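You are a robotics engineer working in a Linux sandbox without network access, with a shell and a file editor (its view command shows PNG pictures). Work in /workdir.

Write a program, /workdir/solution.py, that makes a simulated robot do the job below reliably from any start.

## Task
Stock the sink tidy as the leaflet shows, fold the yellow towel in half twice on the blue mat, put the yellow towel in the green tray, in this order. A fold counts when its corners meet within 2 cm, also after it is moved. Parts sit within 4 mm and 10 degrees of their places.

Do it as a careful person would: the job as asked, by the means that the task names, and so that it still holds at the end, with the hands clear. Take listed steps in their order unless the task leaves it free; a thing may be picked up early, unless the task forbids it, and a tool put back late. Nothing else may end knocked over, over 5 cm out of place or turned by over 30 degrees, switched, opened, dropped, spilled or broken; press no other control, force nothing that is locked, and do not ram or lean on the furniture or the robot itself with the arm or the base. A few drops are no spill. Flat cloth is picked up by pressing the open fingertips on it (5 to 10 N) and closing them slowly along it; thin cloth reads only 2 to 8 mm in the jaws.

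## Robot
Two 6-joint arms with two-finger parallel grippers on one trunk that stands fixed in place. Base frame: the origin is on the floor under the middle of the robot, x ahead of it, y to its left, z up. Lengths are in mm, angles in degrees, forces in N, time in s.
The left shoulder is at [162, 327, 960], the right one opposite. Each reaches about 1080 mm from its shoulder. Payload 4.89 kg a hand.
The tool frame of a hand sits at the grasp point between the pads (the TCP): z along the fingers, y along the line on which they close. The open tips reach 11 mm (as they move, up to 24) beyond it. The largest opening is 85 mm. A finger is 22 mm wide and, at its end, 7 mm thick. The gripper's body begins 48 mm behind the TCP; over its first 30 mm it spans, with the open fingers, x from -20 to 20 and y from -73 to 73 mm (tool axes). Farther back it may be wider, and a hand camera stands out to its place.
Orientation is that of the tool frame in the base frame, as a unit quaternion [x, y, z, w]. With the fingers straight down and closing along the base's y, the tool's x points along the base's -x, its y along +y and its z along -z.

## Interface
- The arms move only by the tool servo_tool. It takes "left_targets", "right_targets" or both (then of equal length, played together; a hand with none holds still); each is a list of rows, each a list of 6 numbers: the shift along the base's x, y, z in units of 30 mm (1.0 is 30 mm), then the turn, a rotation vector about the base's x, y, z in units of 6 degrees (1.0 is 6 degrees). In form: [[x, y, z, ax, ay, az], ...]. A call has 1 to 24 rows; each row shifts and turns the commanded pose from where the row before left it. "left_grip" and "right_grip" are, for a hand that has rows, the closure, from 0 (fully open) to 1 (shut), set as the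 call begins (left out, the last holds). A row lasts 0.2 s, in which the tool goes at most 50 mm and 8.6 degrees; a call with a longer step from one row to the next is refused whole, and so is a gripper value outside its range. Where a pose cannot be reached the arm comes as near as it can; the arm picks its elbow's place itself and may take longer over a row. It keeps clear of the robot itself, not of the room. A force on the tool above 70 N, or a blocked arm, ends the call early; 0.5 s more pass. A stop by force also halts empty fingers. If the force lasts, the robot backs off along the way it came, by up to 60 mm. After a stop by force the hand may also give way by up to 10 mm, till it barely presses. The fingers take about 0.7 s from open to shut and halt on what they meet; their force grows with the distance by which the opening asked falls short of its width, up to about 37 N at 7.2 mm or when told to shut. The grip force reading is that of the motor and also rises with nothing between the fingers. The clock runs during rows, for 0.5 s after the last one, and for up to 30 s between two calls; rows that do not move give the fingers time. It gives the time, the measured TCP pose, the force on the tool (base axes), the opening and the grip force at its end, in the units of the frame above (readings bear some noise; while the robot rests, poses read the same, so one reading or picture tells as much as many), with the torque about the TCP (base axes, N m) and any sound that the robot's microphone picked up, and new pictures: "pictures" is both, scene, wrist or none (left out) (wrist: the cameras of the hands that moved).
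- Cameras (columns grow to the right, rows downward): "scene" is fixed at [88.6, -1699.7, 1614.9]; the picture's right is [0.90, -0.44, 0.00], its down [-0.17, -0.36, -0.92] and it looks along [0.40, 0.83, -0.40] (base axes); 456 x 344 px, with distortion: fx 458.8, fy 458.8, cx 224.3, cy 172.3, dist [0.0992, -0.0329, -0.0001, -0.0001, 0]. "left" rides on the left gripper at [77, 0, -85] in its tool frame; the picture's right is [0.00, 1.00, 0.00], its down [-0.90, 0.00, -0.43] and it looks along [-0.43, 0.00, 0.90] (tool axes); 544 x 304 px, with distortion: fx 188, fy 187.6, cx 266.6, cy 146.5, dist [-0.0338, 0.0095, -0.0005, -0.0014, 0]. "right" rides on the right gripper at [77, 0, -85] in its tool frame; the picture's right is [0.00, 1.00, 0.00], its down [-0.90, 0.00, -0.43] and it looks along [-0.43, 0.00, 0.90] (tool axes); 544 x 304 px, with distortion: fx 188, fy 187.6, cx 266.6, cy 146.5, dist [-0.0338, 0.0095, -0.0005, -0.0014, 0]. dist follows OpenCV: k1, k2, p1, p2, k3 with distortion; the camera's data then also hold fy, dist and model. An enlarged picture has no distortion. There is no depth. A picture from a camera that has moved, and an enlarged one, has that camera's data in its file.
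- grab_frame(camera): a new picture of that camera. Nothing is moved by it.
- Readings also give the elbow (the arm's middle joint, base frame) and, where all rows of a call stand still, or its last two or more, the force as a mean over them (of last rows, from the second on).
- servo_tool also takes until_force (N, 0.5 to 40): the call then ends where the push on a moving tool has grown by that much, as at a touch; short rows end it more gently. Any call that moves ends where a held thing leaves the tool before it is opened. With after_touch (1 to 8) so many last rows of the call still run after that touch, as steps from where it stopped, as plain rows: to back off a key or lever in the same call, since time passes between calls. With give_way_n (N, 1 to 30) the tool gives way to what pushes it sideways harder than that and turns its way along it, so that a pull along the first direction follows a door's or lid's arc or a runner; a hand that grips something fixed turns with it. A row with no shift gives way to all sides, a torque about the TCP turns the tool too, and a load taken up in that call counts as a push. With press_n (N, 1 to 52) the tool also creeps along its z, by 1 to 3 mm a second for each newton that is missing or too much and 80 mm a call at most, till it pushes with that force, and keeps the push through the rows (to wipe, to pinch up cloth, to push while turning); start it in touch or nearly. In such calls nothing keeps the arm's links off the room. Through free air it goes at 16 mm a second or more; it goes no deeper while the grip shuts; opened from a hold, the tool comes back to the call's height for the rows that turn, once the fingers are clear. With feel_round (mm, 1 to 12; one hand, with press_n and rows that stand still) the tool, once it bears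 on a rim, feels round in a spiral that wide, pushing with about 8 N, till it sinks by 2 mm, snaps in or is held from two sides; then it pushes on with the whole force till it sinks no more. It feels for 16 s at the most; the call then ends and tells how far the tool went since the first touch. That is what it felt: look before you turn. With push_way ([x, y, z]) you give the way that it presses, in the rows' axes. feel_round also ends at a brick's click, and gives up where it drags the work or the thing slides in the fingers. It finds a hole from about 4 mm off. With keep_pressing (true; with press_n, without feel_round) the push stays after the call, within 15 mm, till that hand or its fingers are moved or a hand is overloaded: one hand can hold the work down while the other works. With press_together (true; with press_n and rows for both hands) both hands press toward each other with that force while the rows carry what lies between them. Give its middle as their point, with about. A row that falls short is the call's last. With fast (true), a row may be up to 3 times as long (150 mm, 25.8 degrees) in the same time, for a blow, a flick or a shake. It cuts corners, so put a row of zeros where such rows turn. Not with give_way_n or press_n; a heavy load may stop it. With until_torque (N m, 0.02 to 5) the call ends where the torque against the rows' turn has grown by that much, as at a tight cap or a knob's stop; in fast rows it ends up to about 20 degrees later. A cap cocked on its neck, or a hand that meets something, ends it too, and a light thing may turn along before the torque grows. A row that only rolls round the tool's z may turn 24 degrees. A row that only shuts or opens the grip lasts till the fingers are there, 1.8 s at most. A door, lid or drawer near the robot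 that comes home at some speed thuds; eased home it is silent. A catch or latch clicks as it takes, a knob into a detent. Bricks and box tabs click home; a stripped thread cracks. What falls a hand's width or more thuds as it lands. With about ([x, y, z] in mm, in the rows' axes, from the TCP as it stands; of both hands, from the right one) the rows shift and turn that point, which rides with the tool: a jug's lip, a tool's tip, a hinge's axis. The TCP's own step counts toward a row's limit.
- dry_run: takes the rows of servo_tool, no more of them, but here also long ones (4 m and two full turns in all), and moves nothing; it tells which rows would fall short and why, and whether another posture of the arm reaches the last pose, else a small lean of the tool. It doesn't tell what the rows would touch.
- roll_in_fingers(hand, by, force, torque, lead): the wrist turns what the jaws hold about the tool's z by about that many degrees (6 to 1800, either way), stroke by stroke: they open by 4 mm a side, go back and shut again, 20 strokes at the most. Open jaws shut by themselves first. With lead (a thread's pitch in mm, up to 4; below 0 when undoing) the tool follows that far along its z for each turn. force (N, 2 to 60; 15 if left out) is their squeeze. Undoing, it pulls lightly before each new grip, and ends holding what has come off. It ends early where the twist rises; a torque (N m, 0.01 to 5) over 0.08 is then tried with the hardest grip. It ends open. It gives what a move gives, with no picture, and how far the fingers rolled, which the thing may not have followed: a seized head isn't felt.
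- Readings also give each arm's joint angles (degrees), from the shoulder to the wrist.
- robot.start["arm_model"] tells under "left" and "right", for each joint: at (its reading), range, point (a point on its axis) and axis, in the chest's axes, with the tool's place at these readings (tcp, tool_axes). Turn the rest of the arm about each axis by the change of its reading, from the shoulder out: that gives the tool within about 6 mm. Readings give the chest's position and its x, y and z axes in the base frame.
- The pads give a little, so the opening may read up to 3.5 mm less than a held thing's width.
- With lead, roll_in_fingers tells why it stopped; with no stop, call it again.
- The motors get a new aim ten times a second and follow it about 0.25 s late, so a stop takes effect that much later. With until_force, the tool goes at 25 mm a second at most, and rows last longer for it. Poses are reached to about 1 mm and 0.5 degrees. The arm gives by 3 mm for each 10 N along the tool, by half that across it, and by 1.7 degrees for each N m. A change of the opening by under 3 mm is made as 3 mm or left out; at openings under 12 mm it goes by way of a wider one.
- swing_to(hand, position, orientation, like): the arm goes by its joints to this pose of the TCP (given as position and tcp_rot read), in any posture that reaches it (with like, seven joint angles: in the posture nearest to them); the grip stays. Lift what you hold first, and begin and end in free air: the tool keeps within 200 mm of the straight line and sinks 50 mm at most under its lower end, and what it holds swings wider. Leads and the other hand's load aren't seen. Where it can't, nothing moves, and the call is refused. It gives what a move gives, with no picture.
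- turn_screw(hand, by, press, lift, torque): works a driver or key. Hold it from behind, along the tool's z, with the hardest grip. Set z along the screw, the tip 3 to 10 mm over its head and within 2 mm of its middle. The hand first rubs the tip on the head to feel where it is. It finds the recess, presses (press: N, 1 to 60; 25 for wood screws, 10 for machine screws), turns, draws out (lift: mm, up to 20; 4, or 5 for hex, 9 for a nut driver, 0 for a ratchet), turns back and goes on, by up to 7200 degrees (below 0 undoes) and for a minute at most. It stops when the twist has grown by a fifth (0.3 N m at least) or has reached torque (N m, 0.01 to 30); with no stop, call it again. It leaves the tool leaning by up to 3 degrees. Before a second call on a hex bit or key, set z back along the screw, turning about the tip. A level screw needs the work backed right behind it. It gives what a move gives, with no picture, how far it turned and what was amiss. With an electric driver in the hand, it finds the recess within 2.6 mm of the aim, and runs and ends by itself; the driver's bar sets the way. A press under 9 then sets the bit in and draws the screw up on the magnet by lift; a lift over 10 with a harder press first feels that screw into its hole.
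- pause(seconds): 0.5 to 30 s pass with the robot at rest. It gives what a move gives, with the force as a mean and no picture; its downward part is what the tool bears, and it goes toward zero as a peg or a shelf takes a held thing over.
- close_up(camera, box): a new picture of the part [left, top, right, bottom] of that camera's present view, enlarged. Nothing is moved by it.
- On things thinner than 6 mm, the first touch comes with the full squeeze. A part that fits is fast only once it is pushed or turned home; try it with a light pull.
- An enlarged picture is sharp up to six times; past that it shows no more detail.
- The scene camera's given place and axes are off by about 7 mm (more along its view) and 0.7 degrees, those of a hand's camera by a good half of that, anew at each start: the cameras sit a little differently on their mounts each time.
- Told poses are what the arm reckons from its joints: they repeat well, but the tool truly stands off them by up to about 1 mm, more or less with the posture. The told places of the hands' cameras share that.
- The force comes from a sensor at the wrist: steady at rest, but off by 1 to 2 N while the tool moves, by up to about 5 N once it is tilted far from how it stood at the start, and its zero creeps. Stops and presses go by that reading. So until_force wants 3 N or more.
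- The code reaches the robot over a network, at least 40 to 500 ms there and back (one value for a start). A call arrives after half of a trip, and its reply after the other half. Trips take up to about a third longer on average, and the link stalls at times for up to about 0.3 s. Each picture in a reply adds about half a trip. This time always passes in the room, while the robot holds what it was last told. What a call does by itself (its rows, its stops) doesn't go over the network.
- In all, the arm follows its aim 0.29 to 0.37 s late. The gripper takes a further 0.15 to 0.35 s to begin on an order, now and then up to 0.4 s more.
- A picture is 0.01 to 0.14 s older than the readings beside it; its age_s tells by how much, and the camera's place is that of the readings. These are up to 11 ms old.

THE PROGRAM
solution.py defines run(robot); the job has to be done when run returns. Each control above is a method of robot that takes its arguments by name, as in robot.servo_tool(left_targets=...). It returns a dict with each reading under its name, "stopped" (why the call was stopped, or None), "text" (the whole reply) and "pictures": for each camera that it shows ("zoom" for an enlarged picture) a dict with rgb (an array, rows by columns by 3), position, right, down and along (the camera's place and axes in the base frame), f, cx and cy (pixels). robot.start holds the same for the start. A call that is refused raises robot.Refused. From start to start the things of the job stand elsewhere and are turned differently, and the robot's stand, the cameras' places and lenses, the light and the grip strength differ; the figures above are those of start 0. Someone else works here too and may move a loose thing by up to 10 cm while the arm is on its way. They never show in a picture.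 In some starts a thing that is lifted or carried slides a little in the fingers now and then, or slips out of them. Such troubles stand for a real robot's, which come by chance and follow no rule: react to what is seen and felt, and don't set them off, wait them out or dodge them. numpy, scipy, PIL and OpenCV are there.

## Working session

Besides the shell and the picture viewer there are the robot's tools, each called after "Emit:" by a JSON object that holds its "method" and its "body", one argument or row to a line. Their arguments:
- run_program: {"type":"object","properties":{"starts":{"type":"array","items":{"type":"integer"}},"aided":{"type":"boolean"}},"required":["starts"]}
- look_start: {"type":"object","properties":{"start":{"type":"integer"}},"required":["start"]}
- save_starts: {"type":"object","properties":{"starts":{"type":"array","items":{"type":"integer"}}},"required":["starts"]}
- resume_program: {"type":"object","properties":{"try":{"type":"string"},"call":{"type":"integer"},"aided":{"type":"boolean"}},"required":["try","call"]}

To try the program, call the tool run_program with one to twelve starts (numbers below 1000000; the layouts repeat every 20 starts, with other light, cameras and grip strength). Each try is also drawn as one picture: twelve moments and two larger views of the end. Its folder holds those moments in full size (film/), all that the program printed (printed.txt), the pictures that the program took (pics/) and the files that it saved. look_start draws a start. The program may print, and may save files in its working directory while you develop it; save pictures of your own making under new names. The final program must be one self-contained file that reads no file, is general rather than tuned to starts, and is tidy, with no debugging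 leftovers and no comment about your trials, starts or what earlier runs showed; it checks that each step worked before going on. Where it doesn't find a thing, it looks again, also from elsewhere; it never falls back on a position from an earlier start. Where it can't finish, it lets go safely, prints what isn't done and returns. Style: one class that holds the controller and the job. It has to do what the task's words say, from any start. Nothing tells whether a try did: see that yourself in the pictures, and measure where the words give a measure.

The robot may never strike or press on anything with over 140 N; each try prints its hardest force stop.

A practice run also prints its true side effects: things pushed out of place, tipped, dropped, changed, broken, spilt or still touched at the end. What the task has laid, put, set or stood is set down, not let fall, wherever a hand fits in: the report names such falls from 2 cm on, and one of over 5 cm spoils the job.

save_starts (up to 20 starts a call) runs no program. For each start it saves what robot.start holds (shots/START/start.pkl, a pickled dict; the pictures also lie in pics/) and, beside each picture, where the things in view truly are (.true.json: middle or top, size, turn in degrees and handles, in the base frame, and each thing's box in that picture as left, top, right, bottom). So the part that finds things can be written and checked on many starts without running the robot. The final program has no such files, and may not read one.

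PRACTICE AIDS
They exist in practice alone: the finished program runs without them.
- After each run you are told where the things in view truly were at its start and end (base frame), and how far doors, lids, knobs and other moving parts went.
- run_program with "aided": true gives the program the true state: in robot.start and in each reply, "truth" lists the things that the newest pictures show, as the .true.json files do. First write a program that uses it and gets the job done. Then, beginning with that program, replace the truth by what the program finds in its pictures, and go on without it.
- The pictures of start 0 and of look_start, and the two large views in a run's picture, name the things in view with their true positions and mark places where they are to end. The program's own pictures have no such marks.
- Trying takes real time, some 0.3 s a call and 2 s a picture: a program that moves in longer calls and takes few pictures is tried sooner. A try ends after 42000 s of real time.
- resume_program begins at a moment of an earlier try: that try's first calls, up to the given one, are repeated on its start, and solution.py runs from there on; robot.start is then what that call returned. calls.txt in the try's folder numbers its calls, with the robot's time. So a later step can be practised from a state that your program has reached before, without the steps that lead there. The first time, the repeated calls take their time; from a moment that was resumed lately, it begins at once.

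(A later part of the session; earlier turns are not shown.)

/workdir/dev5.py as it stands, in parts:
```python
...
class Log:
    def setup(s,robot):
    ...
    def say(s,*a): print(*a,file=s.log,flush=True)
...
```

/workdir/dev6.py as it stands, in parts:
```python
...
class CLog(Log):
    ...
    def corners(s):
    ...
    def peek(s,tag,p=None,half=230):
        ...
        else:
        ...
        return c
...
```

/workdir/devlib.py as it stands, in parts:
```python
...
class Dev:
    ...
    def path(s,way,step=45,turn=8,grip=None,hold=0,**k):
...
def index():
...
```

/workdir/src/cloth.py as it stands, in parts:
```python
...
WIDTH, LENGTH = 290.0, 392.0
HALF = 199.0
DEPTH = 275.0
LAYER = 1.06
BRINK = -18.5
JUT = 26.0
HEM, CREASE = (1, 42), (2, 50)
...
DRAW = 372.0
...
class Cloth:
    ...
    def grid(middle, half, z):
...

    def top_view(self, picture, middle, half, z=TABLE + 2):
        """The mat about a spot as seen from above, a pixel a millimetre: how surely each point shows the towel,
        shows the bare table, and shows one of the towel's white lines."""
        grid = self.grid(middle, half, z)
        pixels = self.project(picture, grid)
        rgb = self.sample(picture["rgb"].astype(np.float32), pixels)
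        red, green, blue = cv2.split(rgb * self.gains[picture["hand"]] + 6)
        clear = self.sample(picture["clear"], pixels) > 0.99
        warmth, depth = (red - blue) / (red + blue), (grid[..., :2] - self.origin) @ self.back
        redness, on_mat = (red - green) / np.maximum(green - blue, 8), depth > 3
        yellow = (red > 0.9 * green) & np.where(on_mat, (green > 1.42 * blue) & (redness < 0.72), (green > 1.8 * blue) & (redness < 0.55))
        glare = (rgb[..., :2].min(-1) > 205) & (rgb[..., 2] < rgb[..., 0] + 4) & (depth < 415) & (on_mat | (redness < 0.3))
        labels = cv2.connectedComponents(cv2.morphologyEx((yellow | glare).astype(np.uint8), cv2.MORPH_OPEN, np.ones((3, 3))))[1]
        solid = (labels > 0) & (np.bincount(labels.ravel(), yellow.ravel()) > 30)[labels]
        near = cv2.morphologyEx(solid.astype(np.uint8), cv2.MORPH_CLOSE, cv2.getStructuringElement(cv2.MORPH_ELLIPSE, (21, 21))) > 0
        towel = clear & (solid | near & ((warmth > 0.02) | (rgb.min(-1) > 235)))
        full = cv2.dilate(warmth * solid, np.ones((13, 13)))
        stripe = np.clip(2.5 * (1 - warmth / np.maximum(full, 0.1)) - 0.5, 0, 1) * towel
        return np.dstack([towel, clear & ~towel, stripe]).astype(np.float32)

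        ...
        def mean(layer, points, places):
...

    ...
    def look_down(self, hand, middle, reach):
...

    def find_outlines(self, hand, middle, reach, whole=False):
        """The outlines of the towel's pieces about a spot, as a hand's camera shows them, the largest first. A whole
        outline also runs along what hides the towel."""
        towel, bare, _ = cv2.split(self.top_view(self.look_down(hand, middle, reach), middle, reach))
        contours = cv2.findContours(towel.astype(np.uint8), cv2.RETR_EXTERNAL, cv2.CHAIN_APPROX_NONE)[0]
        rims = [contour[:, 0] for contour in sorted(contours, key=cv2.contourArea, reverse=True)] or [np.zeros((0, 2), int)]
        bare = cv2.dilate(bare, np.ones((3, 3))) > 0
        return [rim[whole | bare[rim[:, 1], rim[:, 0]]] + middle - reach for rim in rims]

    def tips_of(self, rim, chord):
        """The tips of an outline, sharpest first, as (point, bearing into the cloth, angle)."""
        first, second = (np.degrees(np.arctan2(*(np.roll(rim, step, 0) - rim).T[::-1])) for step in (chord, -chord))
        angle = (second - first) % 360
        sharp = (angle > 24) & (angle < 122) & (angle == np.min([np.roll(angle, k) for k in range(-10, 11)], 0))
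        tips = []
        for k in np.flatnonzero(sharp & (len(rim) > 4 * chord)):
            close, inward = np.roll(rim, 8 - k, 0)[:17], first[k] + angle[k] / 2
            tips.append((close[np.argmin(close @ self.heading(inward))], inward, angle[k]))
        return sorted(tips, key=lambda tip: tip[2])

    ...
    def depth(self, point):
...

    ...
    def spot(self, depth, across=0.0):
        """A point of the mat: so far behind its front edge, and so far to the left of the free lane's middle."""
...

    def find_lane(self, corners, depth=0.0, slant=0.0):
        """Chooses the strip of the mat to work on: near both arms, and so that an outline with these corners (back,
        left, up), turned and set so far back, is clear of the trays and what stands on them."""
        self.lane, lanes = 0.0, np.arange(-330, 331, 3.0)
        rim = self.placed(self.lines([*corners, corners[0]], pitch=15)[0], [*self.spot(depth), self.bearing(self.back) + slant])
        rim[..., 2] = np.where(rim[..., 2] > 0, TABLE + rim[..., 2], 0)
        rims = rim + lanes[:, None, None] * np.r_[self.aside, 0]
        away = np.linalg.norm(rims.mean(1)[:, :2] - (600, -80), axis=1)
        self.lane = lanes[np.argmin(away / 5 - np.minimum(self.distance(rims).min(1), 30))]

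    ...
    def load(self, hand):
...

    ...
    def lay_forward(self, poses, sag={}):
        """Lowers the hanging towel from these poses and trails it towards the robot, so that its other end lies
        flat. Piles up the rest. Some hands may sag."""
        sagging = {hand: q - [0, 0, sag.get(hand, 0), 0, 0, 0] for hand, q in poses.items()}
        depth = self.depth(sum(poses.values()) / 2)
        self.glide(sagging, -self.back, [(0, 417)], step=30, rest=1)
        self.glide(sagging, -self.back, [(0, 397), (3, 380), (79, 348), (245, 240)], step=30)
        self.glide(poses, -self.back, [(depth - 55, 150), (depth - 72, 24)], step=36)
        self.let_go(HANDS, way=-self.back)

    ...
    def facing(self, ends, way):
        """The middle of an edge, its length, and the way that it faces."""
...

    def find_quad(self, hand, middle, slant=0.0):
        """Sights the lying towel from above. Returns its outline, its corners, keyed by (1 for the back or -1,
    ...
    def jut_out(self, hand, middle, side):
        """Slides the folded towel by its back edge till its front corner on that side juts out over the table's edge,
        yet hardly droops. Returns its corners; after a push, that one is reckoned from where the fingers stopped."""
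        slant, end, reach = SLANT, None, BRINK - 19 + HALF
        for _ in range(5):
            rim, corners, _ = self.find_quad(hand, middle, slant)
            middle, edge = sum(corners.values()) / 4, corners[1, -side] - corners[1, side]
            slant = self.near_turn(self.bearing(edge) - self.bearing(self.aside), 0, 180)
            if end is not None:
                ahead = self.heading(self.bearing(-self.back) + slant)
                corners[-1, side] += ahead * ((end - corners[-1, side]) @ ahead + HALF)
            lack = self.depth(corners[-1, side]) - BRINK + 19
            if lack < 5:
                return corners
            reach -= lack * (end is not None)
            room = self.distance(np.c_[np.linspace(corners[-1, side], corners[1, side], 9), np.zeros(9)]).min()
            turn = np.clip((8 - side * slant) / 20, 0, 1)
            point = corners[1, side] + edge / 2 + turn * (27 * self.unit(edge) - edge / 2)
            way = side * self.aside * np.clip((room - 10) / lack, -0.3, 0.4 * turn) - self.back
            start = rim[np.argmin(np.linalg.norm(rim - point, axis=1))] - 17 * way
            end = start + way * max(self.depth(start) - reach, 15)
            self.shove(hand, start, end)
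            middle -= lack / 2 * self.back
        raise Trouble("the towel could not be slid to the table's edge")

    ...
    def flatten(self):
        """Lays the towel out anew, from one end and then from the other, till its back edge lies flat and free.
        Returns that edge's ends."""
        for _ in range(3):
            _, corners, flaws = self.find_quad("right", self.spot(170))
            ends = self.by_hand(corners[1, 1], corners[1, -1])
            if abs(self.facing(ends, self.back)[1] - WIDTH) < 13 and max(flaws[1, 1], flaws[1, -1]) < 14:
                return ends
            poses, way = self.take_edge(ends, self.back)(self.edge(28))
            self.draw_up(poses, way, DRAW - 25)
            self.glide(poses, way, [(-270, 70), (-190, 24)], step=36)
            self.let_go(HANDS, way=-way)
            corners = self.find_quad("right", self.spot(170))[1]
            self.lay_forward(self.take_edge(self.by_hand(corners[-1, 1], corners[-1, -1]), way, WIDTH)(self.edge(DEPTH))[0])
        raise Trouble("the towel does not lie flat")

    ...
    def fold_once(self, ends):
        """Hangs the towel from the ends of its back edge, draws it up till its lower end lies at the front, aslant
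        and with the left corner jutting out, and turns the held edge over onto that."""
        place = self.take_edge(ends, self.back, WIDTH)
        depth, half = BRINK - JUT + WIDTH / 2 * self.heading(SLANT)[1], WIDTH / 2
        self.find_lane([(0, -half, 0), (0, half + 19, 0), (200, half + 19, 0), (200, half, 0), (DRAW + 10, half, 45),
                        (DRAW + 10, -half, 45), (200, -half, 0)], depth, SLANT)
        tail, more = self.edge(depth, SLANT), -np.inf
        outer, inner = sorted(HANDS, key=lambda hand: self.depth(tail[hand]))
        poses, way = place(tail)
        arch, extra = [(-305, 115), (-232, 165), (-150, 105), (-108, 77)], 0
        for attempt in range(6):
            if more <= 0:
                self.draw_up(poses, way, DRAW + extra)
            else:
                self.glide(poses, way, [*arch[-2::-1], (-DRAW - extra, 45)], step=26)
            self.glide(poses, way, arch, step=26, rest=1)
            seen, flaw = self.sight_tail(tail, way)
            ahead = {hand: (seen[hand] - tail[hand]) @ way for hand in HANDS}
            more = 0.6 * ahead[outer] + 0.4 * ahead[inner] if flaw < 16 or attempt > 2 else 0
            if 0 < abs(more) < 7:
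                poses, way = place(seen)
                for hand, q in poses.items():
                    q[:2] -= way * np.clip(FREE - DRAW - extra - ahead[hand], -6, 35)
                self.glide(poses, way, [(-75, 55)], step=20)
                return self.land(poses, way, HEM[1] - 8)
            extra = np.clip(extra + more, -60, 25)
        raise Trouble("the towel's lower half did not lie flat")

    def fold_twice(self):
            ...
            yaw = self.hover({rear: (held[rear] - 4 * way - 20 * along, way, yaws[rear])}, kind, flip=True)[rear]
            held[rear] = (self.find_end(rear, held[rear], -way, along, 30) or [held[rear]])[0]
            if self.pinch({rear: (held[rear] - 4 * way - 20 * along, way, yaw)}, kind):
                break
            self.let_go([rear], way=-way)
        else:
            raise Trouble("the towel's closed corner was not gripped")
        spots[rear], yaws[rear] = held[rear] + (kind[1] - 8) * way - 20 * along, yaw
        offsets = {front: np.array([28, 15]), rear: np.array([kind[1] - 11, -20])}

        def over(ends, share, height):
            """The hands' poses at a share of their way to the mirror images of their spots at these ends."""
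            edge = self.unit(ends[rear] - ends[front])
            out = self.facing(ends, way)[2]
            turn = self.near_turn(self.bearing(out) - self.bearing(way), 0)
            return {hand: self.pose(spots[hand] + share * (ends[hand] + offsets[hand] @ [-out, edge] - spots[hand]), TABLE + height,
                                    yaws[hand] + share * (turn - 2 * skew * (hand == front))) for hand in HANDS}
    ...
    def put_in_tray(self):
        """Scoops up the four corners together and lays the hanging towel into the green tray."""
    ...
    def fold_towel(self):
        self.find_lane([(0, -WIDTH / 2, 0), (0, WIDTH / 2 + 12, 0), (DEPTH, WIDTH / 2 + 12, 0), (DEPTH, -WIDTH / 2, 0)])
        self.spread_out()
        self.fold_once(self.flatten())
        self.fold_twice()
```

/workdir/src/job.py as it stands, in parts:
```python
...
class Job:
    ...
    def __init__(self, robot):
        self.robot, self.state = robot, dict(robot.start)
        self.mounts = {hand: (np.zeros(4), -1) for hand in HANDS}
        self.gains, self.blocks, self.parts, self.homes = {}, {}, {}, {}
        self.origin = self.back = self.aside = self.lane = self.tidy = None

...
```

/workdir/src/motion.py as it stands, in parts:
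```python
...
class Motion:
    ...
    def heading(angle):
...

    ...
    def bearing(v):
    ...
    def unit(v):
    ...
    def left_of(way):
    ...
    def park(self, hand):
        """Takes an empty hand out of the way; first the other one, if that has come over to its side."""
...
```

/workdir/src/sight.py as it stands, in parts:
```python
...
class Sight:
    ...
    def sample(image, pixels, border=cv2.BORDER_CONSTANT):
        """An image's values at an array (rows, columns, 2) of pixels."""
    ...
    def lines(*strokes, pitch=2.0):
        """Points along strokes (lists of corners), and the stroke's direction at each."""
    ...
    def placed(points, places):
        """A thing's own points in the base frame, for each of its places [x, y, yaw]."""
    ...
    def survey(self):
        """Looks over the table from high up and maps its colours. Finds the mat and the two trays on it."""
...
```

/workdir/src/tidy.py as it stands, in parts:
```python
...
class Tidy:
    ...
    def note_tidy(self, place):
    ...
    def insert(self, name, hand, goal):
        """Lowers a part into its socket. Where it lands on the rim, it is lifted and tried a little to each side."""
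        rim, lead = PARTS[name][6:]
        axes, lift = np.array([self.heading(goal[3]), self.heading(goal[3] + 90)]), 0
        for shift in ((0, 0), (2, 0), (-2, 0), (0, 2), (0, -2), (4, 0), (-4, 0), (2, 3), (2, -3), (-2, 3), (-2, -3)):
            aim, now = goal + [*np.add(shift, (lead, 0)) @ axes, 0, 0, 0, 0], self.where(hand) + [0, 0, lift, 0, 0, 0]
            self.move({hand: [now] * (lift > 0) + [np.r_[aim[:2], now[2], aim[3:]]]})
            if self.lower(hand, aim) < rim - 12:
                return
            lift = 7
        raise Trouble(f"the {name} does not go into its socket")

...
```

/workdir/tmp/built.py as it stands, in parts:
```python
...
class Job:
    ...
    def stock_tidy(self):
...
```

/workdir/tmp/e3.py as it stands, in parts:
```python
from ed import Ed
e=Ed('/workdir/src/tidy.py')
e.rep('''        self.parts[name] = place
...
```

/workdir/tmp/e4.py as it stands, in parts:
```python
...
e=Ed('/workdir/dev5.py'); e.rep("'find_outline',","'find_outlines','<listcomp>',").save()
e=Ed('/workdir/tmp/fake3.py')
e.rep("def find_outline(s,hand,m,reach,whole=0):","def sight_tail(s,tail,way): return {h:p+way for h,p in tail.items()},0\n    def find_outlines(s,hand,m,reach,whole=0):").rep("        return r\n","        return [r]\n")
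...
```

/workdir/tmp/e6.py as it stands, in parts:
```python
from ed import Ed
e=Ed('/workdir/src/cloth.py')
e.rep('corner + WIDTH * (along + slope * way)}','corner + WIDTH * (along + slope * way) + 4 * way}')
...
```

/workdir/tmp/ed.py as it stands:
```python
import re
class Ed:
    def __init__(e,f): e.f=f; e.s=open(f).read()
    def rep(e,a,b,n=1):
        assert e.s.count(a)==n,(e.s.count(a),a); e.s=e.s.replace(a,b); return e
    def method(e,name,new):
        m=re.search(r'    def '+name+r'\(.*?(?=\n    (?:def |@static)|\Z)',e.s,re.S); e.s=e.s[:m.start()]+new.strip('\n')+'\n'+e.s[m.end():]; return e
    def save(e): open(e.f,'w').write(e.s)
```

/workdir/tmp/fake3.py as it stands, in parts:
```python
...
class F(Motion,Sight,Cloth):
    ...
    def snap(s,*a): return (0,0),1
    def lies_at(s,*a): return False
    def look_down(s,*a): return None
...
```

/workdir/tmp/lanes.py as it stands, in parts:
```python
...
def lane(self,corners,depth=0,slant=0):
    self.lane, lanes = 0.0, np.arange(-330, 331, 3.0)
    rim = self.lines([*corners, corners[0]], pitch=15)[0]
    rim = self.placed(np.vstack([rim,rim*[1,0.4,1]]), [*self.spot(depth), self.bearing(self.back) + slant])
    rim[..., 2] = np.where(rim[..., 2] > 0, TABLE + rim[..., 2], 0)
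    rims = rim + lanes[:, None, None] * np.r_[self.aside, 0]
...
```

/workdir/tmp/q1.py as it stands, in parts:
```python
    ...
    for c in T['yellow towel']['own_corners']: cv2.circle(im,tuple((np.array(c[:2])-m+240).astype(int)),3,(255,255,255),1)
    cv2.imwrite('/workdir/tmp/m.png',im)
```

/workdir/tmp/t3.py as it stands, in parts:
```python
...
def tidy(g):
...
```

```bash
cd /workdir && cp src/cloth.py tmp/cloth_N3.py && cat > tmp/e1.py <<'E'
import sys; sys.path.insert(0,'/workdir/tmp')
from ed import Ed
e=Ed('/workdir/src/cloth.py')
e.rep('JUT = 26.0','JUT = 22.0')
e.rep('''        labels = cv2.connectedComponents(''','''        behind = grid[..., :2] - grid[0, 0, :2] + (7 - depth[..., None]) * self.back
        glare &= on_mat | (depth < BRINK - 3) | (self.sample((yellow | glare).astype(np.float32), behind) > 0.5)
        labels = cv2.connectedComponents(''')
e.rep('''        towel, bare, _ = cv2.split(self.top_view(self.look_down(hand, middle, reach), middle, reach))
''','''        towel, bare, stripe = cv2.split(self.top_view(self.look_down(hand, middle, reach), middle, reach))
        self.stripes = stripe, middle - reach
''')
e.rep('''    def tips_of(self''','''    def margin(self, start, end, inward):
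        """By how much the nearest white line of the newest view lies farther inside an edge than it does inside a hem."""
        (stripe, corner), offsets = self.stripes, np.arange(-27.0, 28)
        points = np.linspace(start, end, 30) + (MARGIN + offsets[:, None, None]) * inward - corner
        return offsets[np.argmax(np.convolve(self.sample(stripe, points).mean(1) - np.abs(offsets) / 300, np.ones(7), "same"))]

    def tips_of(self''')
e.rep('HALF = 199.0','HALF = 199.0\nMARGIN = 30.0')
e.rep('''        rim = self.placed(self.lines([*corners, corners[0]], pitch=15)[0], [*self.spot(depth), self.bearing(self.back) + slant])
''','''        rim = self.lines([*corners, corners[0]], pitch=15)[0]
        rim = self.placed(np.vstack([rim, rim * [1, 0.4, 1]]), [*self.spot(depth), self.bearing(self.back) + slant])
''')
e.rep('''[(0, -half, 0), (0, half + 19, 0), (200, half + 19, 0), (200, half, 0), (DRAW + 10, half, 45),
                        (DRAW + 10, -half, 45), (200, -half, 0)]''','''[(0, -half, 0), (0, half + 14, 0), (200, half + 14, 0), (DRAW, half - 20, 45), (DRAW, -half, 45),
                        (200, -half, 0)]''')
e.rep('(DEPTH, WIDTH / 2 + 12, 0), (DEPTH, -WIDTH / 2, 0)]','(DEPTH, WIDTH / 2 - 12, 0), (DEPTH, -WIDTH / 2 - 22, 0)]')
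e.rep('[(0, 397), (3, 380), (79, 348), (245, 240)]','[(0, 400), (24, 381), (90, 346), (245, 240)]')
e.rep('np.array([28, 15])','np.array([29, 7])')
e.rep('''            if end is not None:
                ahead = self.heading(self.bearing(-self.back) + slant)
                corners[-1, side] += ahead * ((end - corners[-1, side]) @ ahead + HALF)
''','''            ahead = self.heading(self.bearing(-self.back) + slant)
            for j in (1, -1):
                if np.linalg.norm(corners[1, j] + (HALF + 5) * ahead - corners[-1, j]) > 24:
                    corners[-1, j] = corners[1, j] + (HALF + 5) * ahead
            if end is not None:
                corners[-1, side] += ahead * ((end - corners[-1, side]) @ ahead + HALF)
''')
e.save()
e=Ed('/workdir/src/tidy.py')
e.rep('''        for shift in ((0, 0), (2, 0), (-2, 0), (0, 2), (0, -2), (4, 0), (-4, 0), (2, 3), (2, -3), (-2, 3), (-2, -3)):
''','''        rings = ((0, 0, 1), (1.7, 0, 6), (2.9, 30, 6), (3.4, 0, 6))
        for shift in (radius * self.heading(first + 60 * k) for radius, first, count in rings for k in range(count)):
''')
e.rep('''< rim - 12:
                return
            lift = 7''','''< rim - 12:
                return self.note_tidy(self.tidy + [*shift @ axes, 0])
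            lift = 6''')
e.save()
E
python3 tmp/e1.py && cat > tmp/mg.py <<'E'
import sys; sys.path[:0]=['/workdir','/workdir/src','/workdir/tmp']
from q1 import *
import re
for f in sorted(glob.glob('/workdir/runs/06[34]_start*/*find_quad*.pkl')):
    j,p,T=load(f[14:]); j.look_over=lambda *a:0; j.look_down=lambda *a:p
    if 'yellow towel' not in T: continue
    C=np.array(T['yellow towel']['own_corners']); op=T['yellow towel']['lies_open']
    if len(sys.argv)>1 and not eval(sys.argv[1]): continue
    try: rim,c,fl=j.find_quad('right',np.round(np.array(T['yellow towel']['centre'][:2])),10*(op<0.55))
    except Exception as e: print(f,e); continue
    w=lambda p: I([(p[:2]-j.spot(0))@j.back,(p[:2]-j.spot(0))@j.aside])
    def m(a,b,o,lo,hi):
        A,B=c[a],c[b]; u=j.unit(B-A); v=j.left_of(u); v*=np.sign(v@(c[o]-A)); return int(j.margin(A+lo*u,A+hi*u,v))
    D=lambda i,k: round(np.linalg.norm(C[i]-C[k]))
    L=[round(np.linalg.norm(c[a]-c[b])) for a,b in(((1,1),(1,-1)),((-1,1),(-1,-1)),((1,1),(-1,1)),((1,-1),(-1,-1)))]
    if op>0.55: print(f[14:30],op,'back r,l',m((1,-1),(1,1),(-1,1),15,110),m((1,1),(1,-1),(-1,1),35,130),L,I(np.minimum(list(fl.values()),99)))
    else:
        top=3 if op>0.4 else 0; d=C[2 if op>.4 else 0,:2]-c[-1,-1]; a=j.unit(c[1,-1]-c[-1,-1])
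        print(f[14:30],op,'front',m((-1,-1),(-1,1),(1,1),15,110),m((-1,1),(-1,-1),(1,1),35,130) if op>.4 else '','side',m((-1,-1),(1,-1),(1,1),15,110),'true',I([d@a,d@j.left_of(a)]),L,I(np.minimum(list(fl.values()),99)),(D(1,2),D(0,3)) if op>.4 else max(D(i,k) for i in range(4) for k in range(4)))
E
python3 tmp/mg.py | sed 's/_start/ /' | sort -k3,3 | cut -c1-130
```

```text
063 324/045 0.24 front 14  side 8 true [-19, 10] [150, 155, 172, 169] [2, 5, 9, 13] 21
063 326/046 0.24 front 16  side 8 true [-12, 8] [151, 157, 166, 185] [2, 7, 17, 10] 18
063 328/042 0.24 front 24  side 4 true [-15, 8] [151, 153, 179, 180] [2, 6, 12, 6] 23
063 329/045 0.24 front -11  side 5 true [-10, 15] [155, 153, 203, 195] [1, 4, 15, 11] 27
063 338/056 0.24 front 22  side 3 true [-13, 6] [150, 150, 185, 175] [3, 5, 6, 11] 14
063 320/042 0.25 front -7  side 8 true [-6, 11] [151, 152, 206, 202] [2, 6, 9, 4] 15
063 322/042 0.25 front -18  side 6 true [-10, 9] [150, 154, 182, 193] [3, 7, 13, 8] 11
063 333/043 0.25 front -11  side 7 true [-8, 6] [153, 151, 194, 201] [2, 6, 21, 6] 14
063 333/044 0.25 front -11  side 7 true [-8, 6] [154, 151, 194, 200] [2, 6, 20, 5] 14
063 333/045 0.25 front -11  side 7 true [-8, 6] [153, 151, 194, 201] [2, 6, 20, 7] 14
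063 320/046 0.26 front 3  side 11 true [3, 14] [154, 155, 214, 215] [3, 3, 2, 5] 16
063 322/046 0.26 front -13  side 18 true [220, 8] [153, 141, 219, 225] [5, 6, 7, 25] 29
063 325/050 0.26 front -6  side 21 true [223, 5] [149, 138, 219, 226] [4, 3, 15, 24] 26
063 326/045 0.26 front 4  side 9 true [11, 23] [151, 150, 214, 210] [4, 3, 3, 7] 34
063 328/041 0.26 front 3  side 2 true [11, 7] [151, 152, 210, 208] [3, 9, 2, 4] 24
063 333/042 0.26 front -11  side 7 true [-8, 7] [153, 151, 193, 201] [2, 7, 19, 6] 14
063 335/042 0.26 front -10  side 6 true [-1, 6] [151, 153, 199, 202] [2, 6, 9, 3] 12
063 338/055 0.26 front 3  side 3 true [10, 5] [150, 149, 214, 209] [3, 3, 2, 5] 11
063 320/041 0.27 front 2  side 9 true [1, 10] [152, 152, 213, 213] [2, 3, 2, 8] 15
063 322/041 0.27 front 3  side 8 true [6, 16] [150, 156, 212, 212] [5, 4, 4, 4] 23
063 324/044 0.27 front 3  side 8 true [5, 9] [152, 154, 210, 208] [4, 5, 4, 6] 11
063 325/045 0.27 front 3  side 4 true [8, 5] [152, 148, 215, 216] [3, 8, 4, 3] 15
063 325/046 0.27 front 3  side 3 true [4, 5] [150, 149, 214, 211] [5, 5, 4, 4] 15
063 329/044 0.27 front 3  side 6 true [9, 16] [155, 155, 216, 211] [2, 5, 2, 8] 21
063 333/041 0.27 front 2  side 7 true [1, 8] [154, 152, 212, 212] [2, 4, 3, 6] 14
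063 335/041 0.27 front 2  side 6 true [6, 6] [151, 150, 214, 214] [2, 7, 4, 6] 15
063 335/046 0.27 front 0  side -10 true [212, 136] [155, 154, 215, 216] [6, 3, 2, 2] 22
063 328/046 0.29 front -4  side -2 true [171, -11] [291, 195, 163, 176] [21, 10, 18, 28] 277
063 329/049 0.32 front -4  side -9 true [18, -5] [214, 297, 148, 194] [17, 11, 10, 14] 203
063 324/049 0.33 front -10  side 8 true [9, 18] [218, 258, 137, 207] [36, 8, 32, 10] 202
064 351/040 0.45 front -8 -14 side -5 true [20, -3] [265, 296, 204, 196] [6, 12, 11, 5] (18, 23)
063 331/037 0.46 front 0 -1 side -4 true [4, -6] [263, 291, 205, 206] [5, 11, 5, 5] (8, 19)
064 347/041 0.48 front -2 -1 side -7 true [207, 3] [294, 285, 208, 221] [7, 4, 7, 3] (128, 158)
063 324/035 0.49 front -4 -6 side -3 true [200, -2] [291, 293, 213, 215] [7, 3, 10, 17] (143, 155)
063 326/036 0.5 front 6 -23 side 2 true [182, 3] [296, 299, 216, 190] [8, 7, 18, 11] (147, 166)
063 320/037 0.51 front 0 1 side 0 true [2, 0] [300, 297, 203, 205] [3, 2, 22, 2] (10, 11)
063 322/032 0.51 front -10 6 side -9 true [215, -2] [290, 280, 218, 229] [9, 3, 7, 9] (138, 147)
063 324/040 0.51 front 4 4 side 0 true [2, -1] [299, 295, 209, 212] [2, 7, 8, 3] (8, 11)
063 325/041 0.51 front 2 1 side 0 true [4, 2] [297, 298, 205, 207] [3, 3, 2, 4] (6, 23)
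063 326/041 0.51 front 3 2 side 2 true [4, 7] [299, 299, 205, 209] [1, 3, 6, 5] (7, 8)
063 328/037 0.51 front 3 2 side -1 true [1, -2] [299, 298, 206, 207] [2, 2, 22, 3] (4, 12)
063 329/040 0.51 front 1 4 side 0 true [3, 4] [299, 295, 203, 207] [5, 2, 17, 2] (11, 17)
063 333/037 0.51 front 1 2 side 0 true [0, -3] [300, 296, 205, 205] [3, 1, 19, 2] (5, 13)
063 335/037 0.51 front 1 -1 side 1 true [3, 2] [301, 298, 205, 207] [2, 5, 16, 2] (10, 13)
064 340/042 0.51 front -7 -8 side -1 true [-11, 6] [298, 295, 198, 196] [1, 2, 19, 28] (6, 7)
064 341/037 0.51 front 3 1 side 0 true [7, 1] [300, 302, 205, 202] [1, 3, 8, 6] (9, 14)
064 345/037 0.51 front -1 -2 side -1 true [-3, -1] [299, 296, 201, 202] [4, 1, 9, 8] (6, 16)
064 347/046 0.51 front 3 2 side -2 true [6, 1] [300, 294, 205, 211] [1, 2, 2, 6] (7, 12)
064 350/037 0.51 front 0 1 side -1 true [1, 1] [297, 295, 206, 205] [1, 1, 21, 2] (8, 16)
064 354/037 0.51 front 2 1 side 0 true [0, 1] [299, 298, 205, 207] [3, 1, 10, 2] (2, 14)
064 354/038 0.51 front 2 3 side -5 true [0, -5] [299, 291, 207, 209] [3, 1, 11, 99] (2, 14)
064 355/042 0.51 front 1 -4 side -2 true [65, 0] [299, 296, 198, 205] [2, 2, 16, 7] (67, 63)
063 322/037 0.52 front 2 3 side 0 true [6, 2] [299, 297, 206, 208] [1, 2, 4, 3] (10, 12)
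063 323/037 0.52 front 3 1 side 1 true [14, -10] [321, 324, 220, 223] [4, 4, 18, 4] (9, 20)
063 338/051 0.52 front 4 2 side 0 true [7, 4] [299, 299, 207, 211] [1, 2, 22, 4] (6, 14)
064 343/040 0.52 front -10 2 side 1 true [207, -5] [293, 289, 221, 206] [8, 4, 8, 17] (156, 122)
064 343/045 0.52 front 3 0 side -1 true [5, -1] [298, 297, 205, 209] [1, 2, 15, 7] (8, 11)
064 346/037 0.52 front 2 2 side 0 true [0, 5] [300, 300, 207, 208] [1, 1, 8, 2] (3, 12)
064 353/037 0.52 front 2 0 side 0 true [3, 1] [298, 296, 205, 208] [2, 1, 22, 2] (8, 12)
064 358/055 0.52 front 2 2 side 0 true [0, -1] [299, 300, 206, 206] [1, 3, 6, 2] (7, 13)
064 340/037 0.53 front -13 -7 side -6 true [240, 3] [292, 278, 216, 237] [9, 2, 10, 21] (170, 163)
063 323/032 0.54 front -24 1 side 1 true [210, 1] [294, 294, 227, 209] [8, 3, 12, 2] (147, 160)
063 338/046 0.55 front 9 3 side 0 true [221, -1] [293, 291, 237, 219] [7, 3, 10, 9] (152, 129)
064 341/032 0.56 back r,l 0 0 [292, 299, 241, 219] [8, 2, 2, 7]
064 345/032 0.56 back r,l -1 0 [293, 289, 230, 225] [8, 2, 12, 4]
064 346/032 0.56 back r,l -1 0 [293, 296, 240, 221] [6, 1, 7, 10]
064 355/035 0.56 back r,l -20 -19 [293, 292, 221, 241] [7, 2, 5, 2]
064 358/050 0.56 back r,l 0 0 [292, 298, 241, 220] [8, 2, 3, 13]
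063 320/032 0.57 back r,l 0 0 [293, 293, 241, 224] [4, 2, 8, 2]
063 325/036 0.57 back r,l -1 1 [293, 285, 225, 254] [7, 3, 9, 6]
063 331/032 0.57 back r,l -5 -1 [282, 261, 256, 239] [9, 3, 12, 24]
063 333/032 0.57 back r,l 0 1 [293, 295, 240, 221] [6, 1, 7, 6]
064 350/032 0.57 back r,l 0 0 [292, 289, 239, 222] [6, 1, 19, 3]
063 328/032 0.58 back r,l 0 1 [292, 292, 245, 240] [6, 2, 16, 7]
063 329/035 0.58 back r,l 0 1 [292, 292, 240, 241] [6, 2, 16, 2]
064 353/032 0.58 back r,l 0 1 [292, 291, 240, 240] [6, 2, 10, 5]
064 351/035 0.61 back r,l -1 -1 [295, 293, 254, 243] [6, 2, 2, 3]
064 354/032 0.61 back r,l 1 0 [292, 298, 257, 244] [9, 1, 2, 2]
063 335/032 0.62 back r,l 0 0 [293, 296, 249, 257] [5, 2, 5, 30]
```

```bash
cd /workdir && cat > tmp/e1.py <<'E'
import sys; sys.path.insert(0,'/workdir/tmp')
from ed import Ed
e=Ed('/workdir/src/cloth.py')
e.rep('''            if abs(self.facing(ends, self.back)[1] - WIDTH) < 13 and max(flaws[1, 1], flaws[1, -1]) < 14:
''','''            _, width, out = self.facing(ends, self.back)
            if max(abs(width - WIDTH), flaws[1, 1], flaws[1, -1], abs(self.margin(*ends.values(), -out))) < 14:
''')
e.save()
e=Ed('/workdir/src/job.py')
e.rep('self.lane = self.tidy = None','self.lane = self.tidy = self.stripes = None')
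e.save()
e=Ed('/workdir/tmp/fake3.py')
e.rep("    def lies_at(s,*a): return False","    def margin(s,*a): return 0")
e.save()
E
python3 tmp/e1.py; cat > solution.py <<'E'
import sys; sys.path.insert(0,'/workdir')
from dev6 import *
class Job(CLog,Motion,Sight,Tidy,Cloth):
    force=None
    def margin(s,*a):
        r=super().margin(*a)
        if s.force is None: s.force=index()<2
        s.say('MARGIN',r,s.force)
        if s.force: s.force=False; print('forced redo'); return 20
        return r
def run(robot):
    j=Job(); j.setup(robot)
    j.survey()
    try: j.stock_tidy()
    except Exception as e:
        j.say('FAIL',repr(e)[:80],traceback.format_exc()[-900:]); print('FAIL',repr(e)[:90]); j.park('left')
    try:
        j.fold_towel()
        j.put_in_tray()
    except Exception as e:
        j.say('FAIL',repr(e)[:80],traceback.format_exc()[-900:]); print('FAIL',repr(e)[:90])
    j.peek('end')
E
rm -f tmp/idx/*; timeout 550 python3 tmp/fake3.py 3 11 15:0 0:1 18:1 | cut -c1-220
```

```text
3 lane [[673, -90], [709, -90]] free 24 t 194 [45, 98, 104] ([1070, -17, 744, 54, 17, 24], -36, 30)
11 lane [[760, -120], [760, -144]] free -6 t 193 [4, 4, 20] ([725, -442, 744, -68, 0, 0], -158, 0)
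15:0 lane [[760, 11], [760, -37]] free -17 t 197 [4, 4, 23] ([952, -288, 744, 102, 0, 0], 13, 0)
     land/release/follow {'l': [640, -197, 830, 10, 0, 0], 'r': [809, -157, 830, 10, -11, -4]} [[68, 68], [-1, 62]] 25 [('r', 'green tray', 4)]
0:1 lane [[760, -126], [760, -165]] free 1 t 273 [44, 70, 72] ([796, -518, 744, -32, 0, 0], -122, 0)
18:1 lane [[667, -90], [700, -90]] free 49 t 274 [43, 69, 65] ([1054, -65, 744, 24, 28, 12], -67, 30)
```

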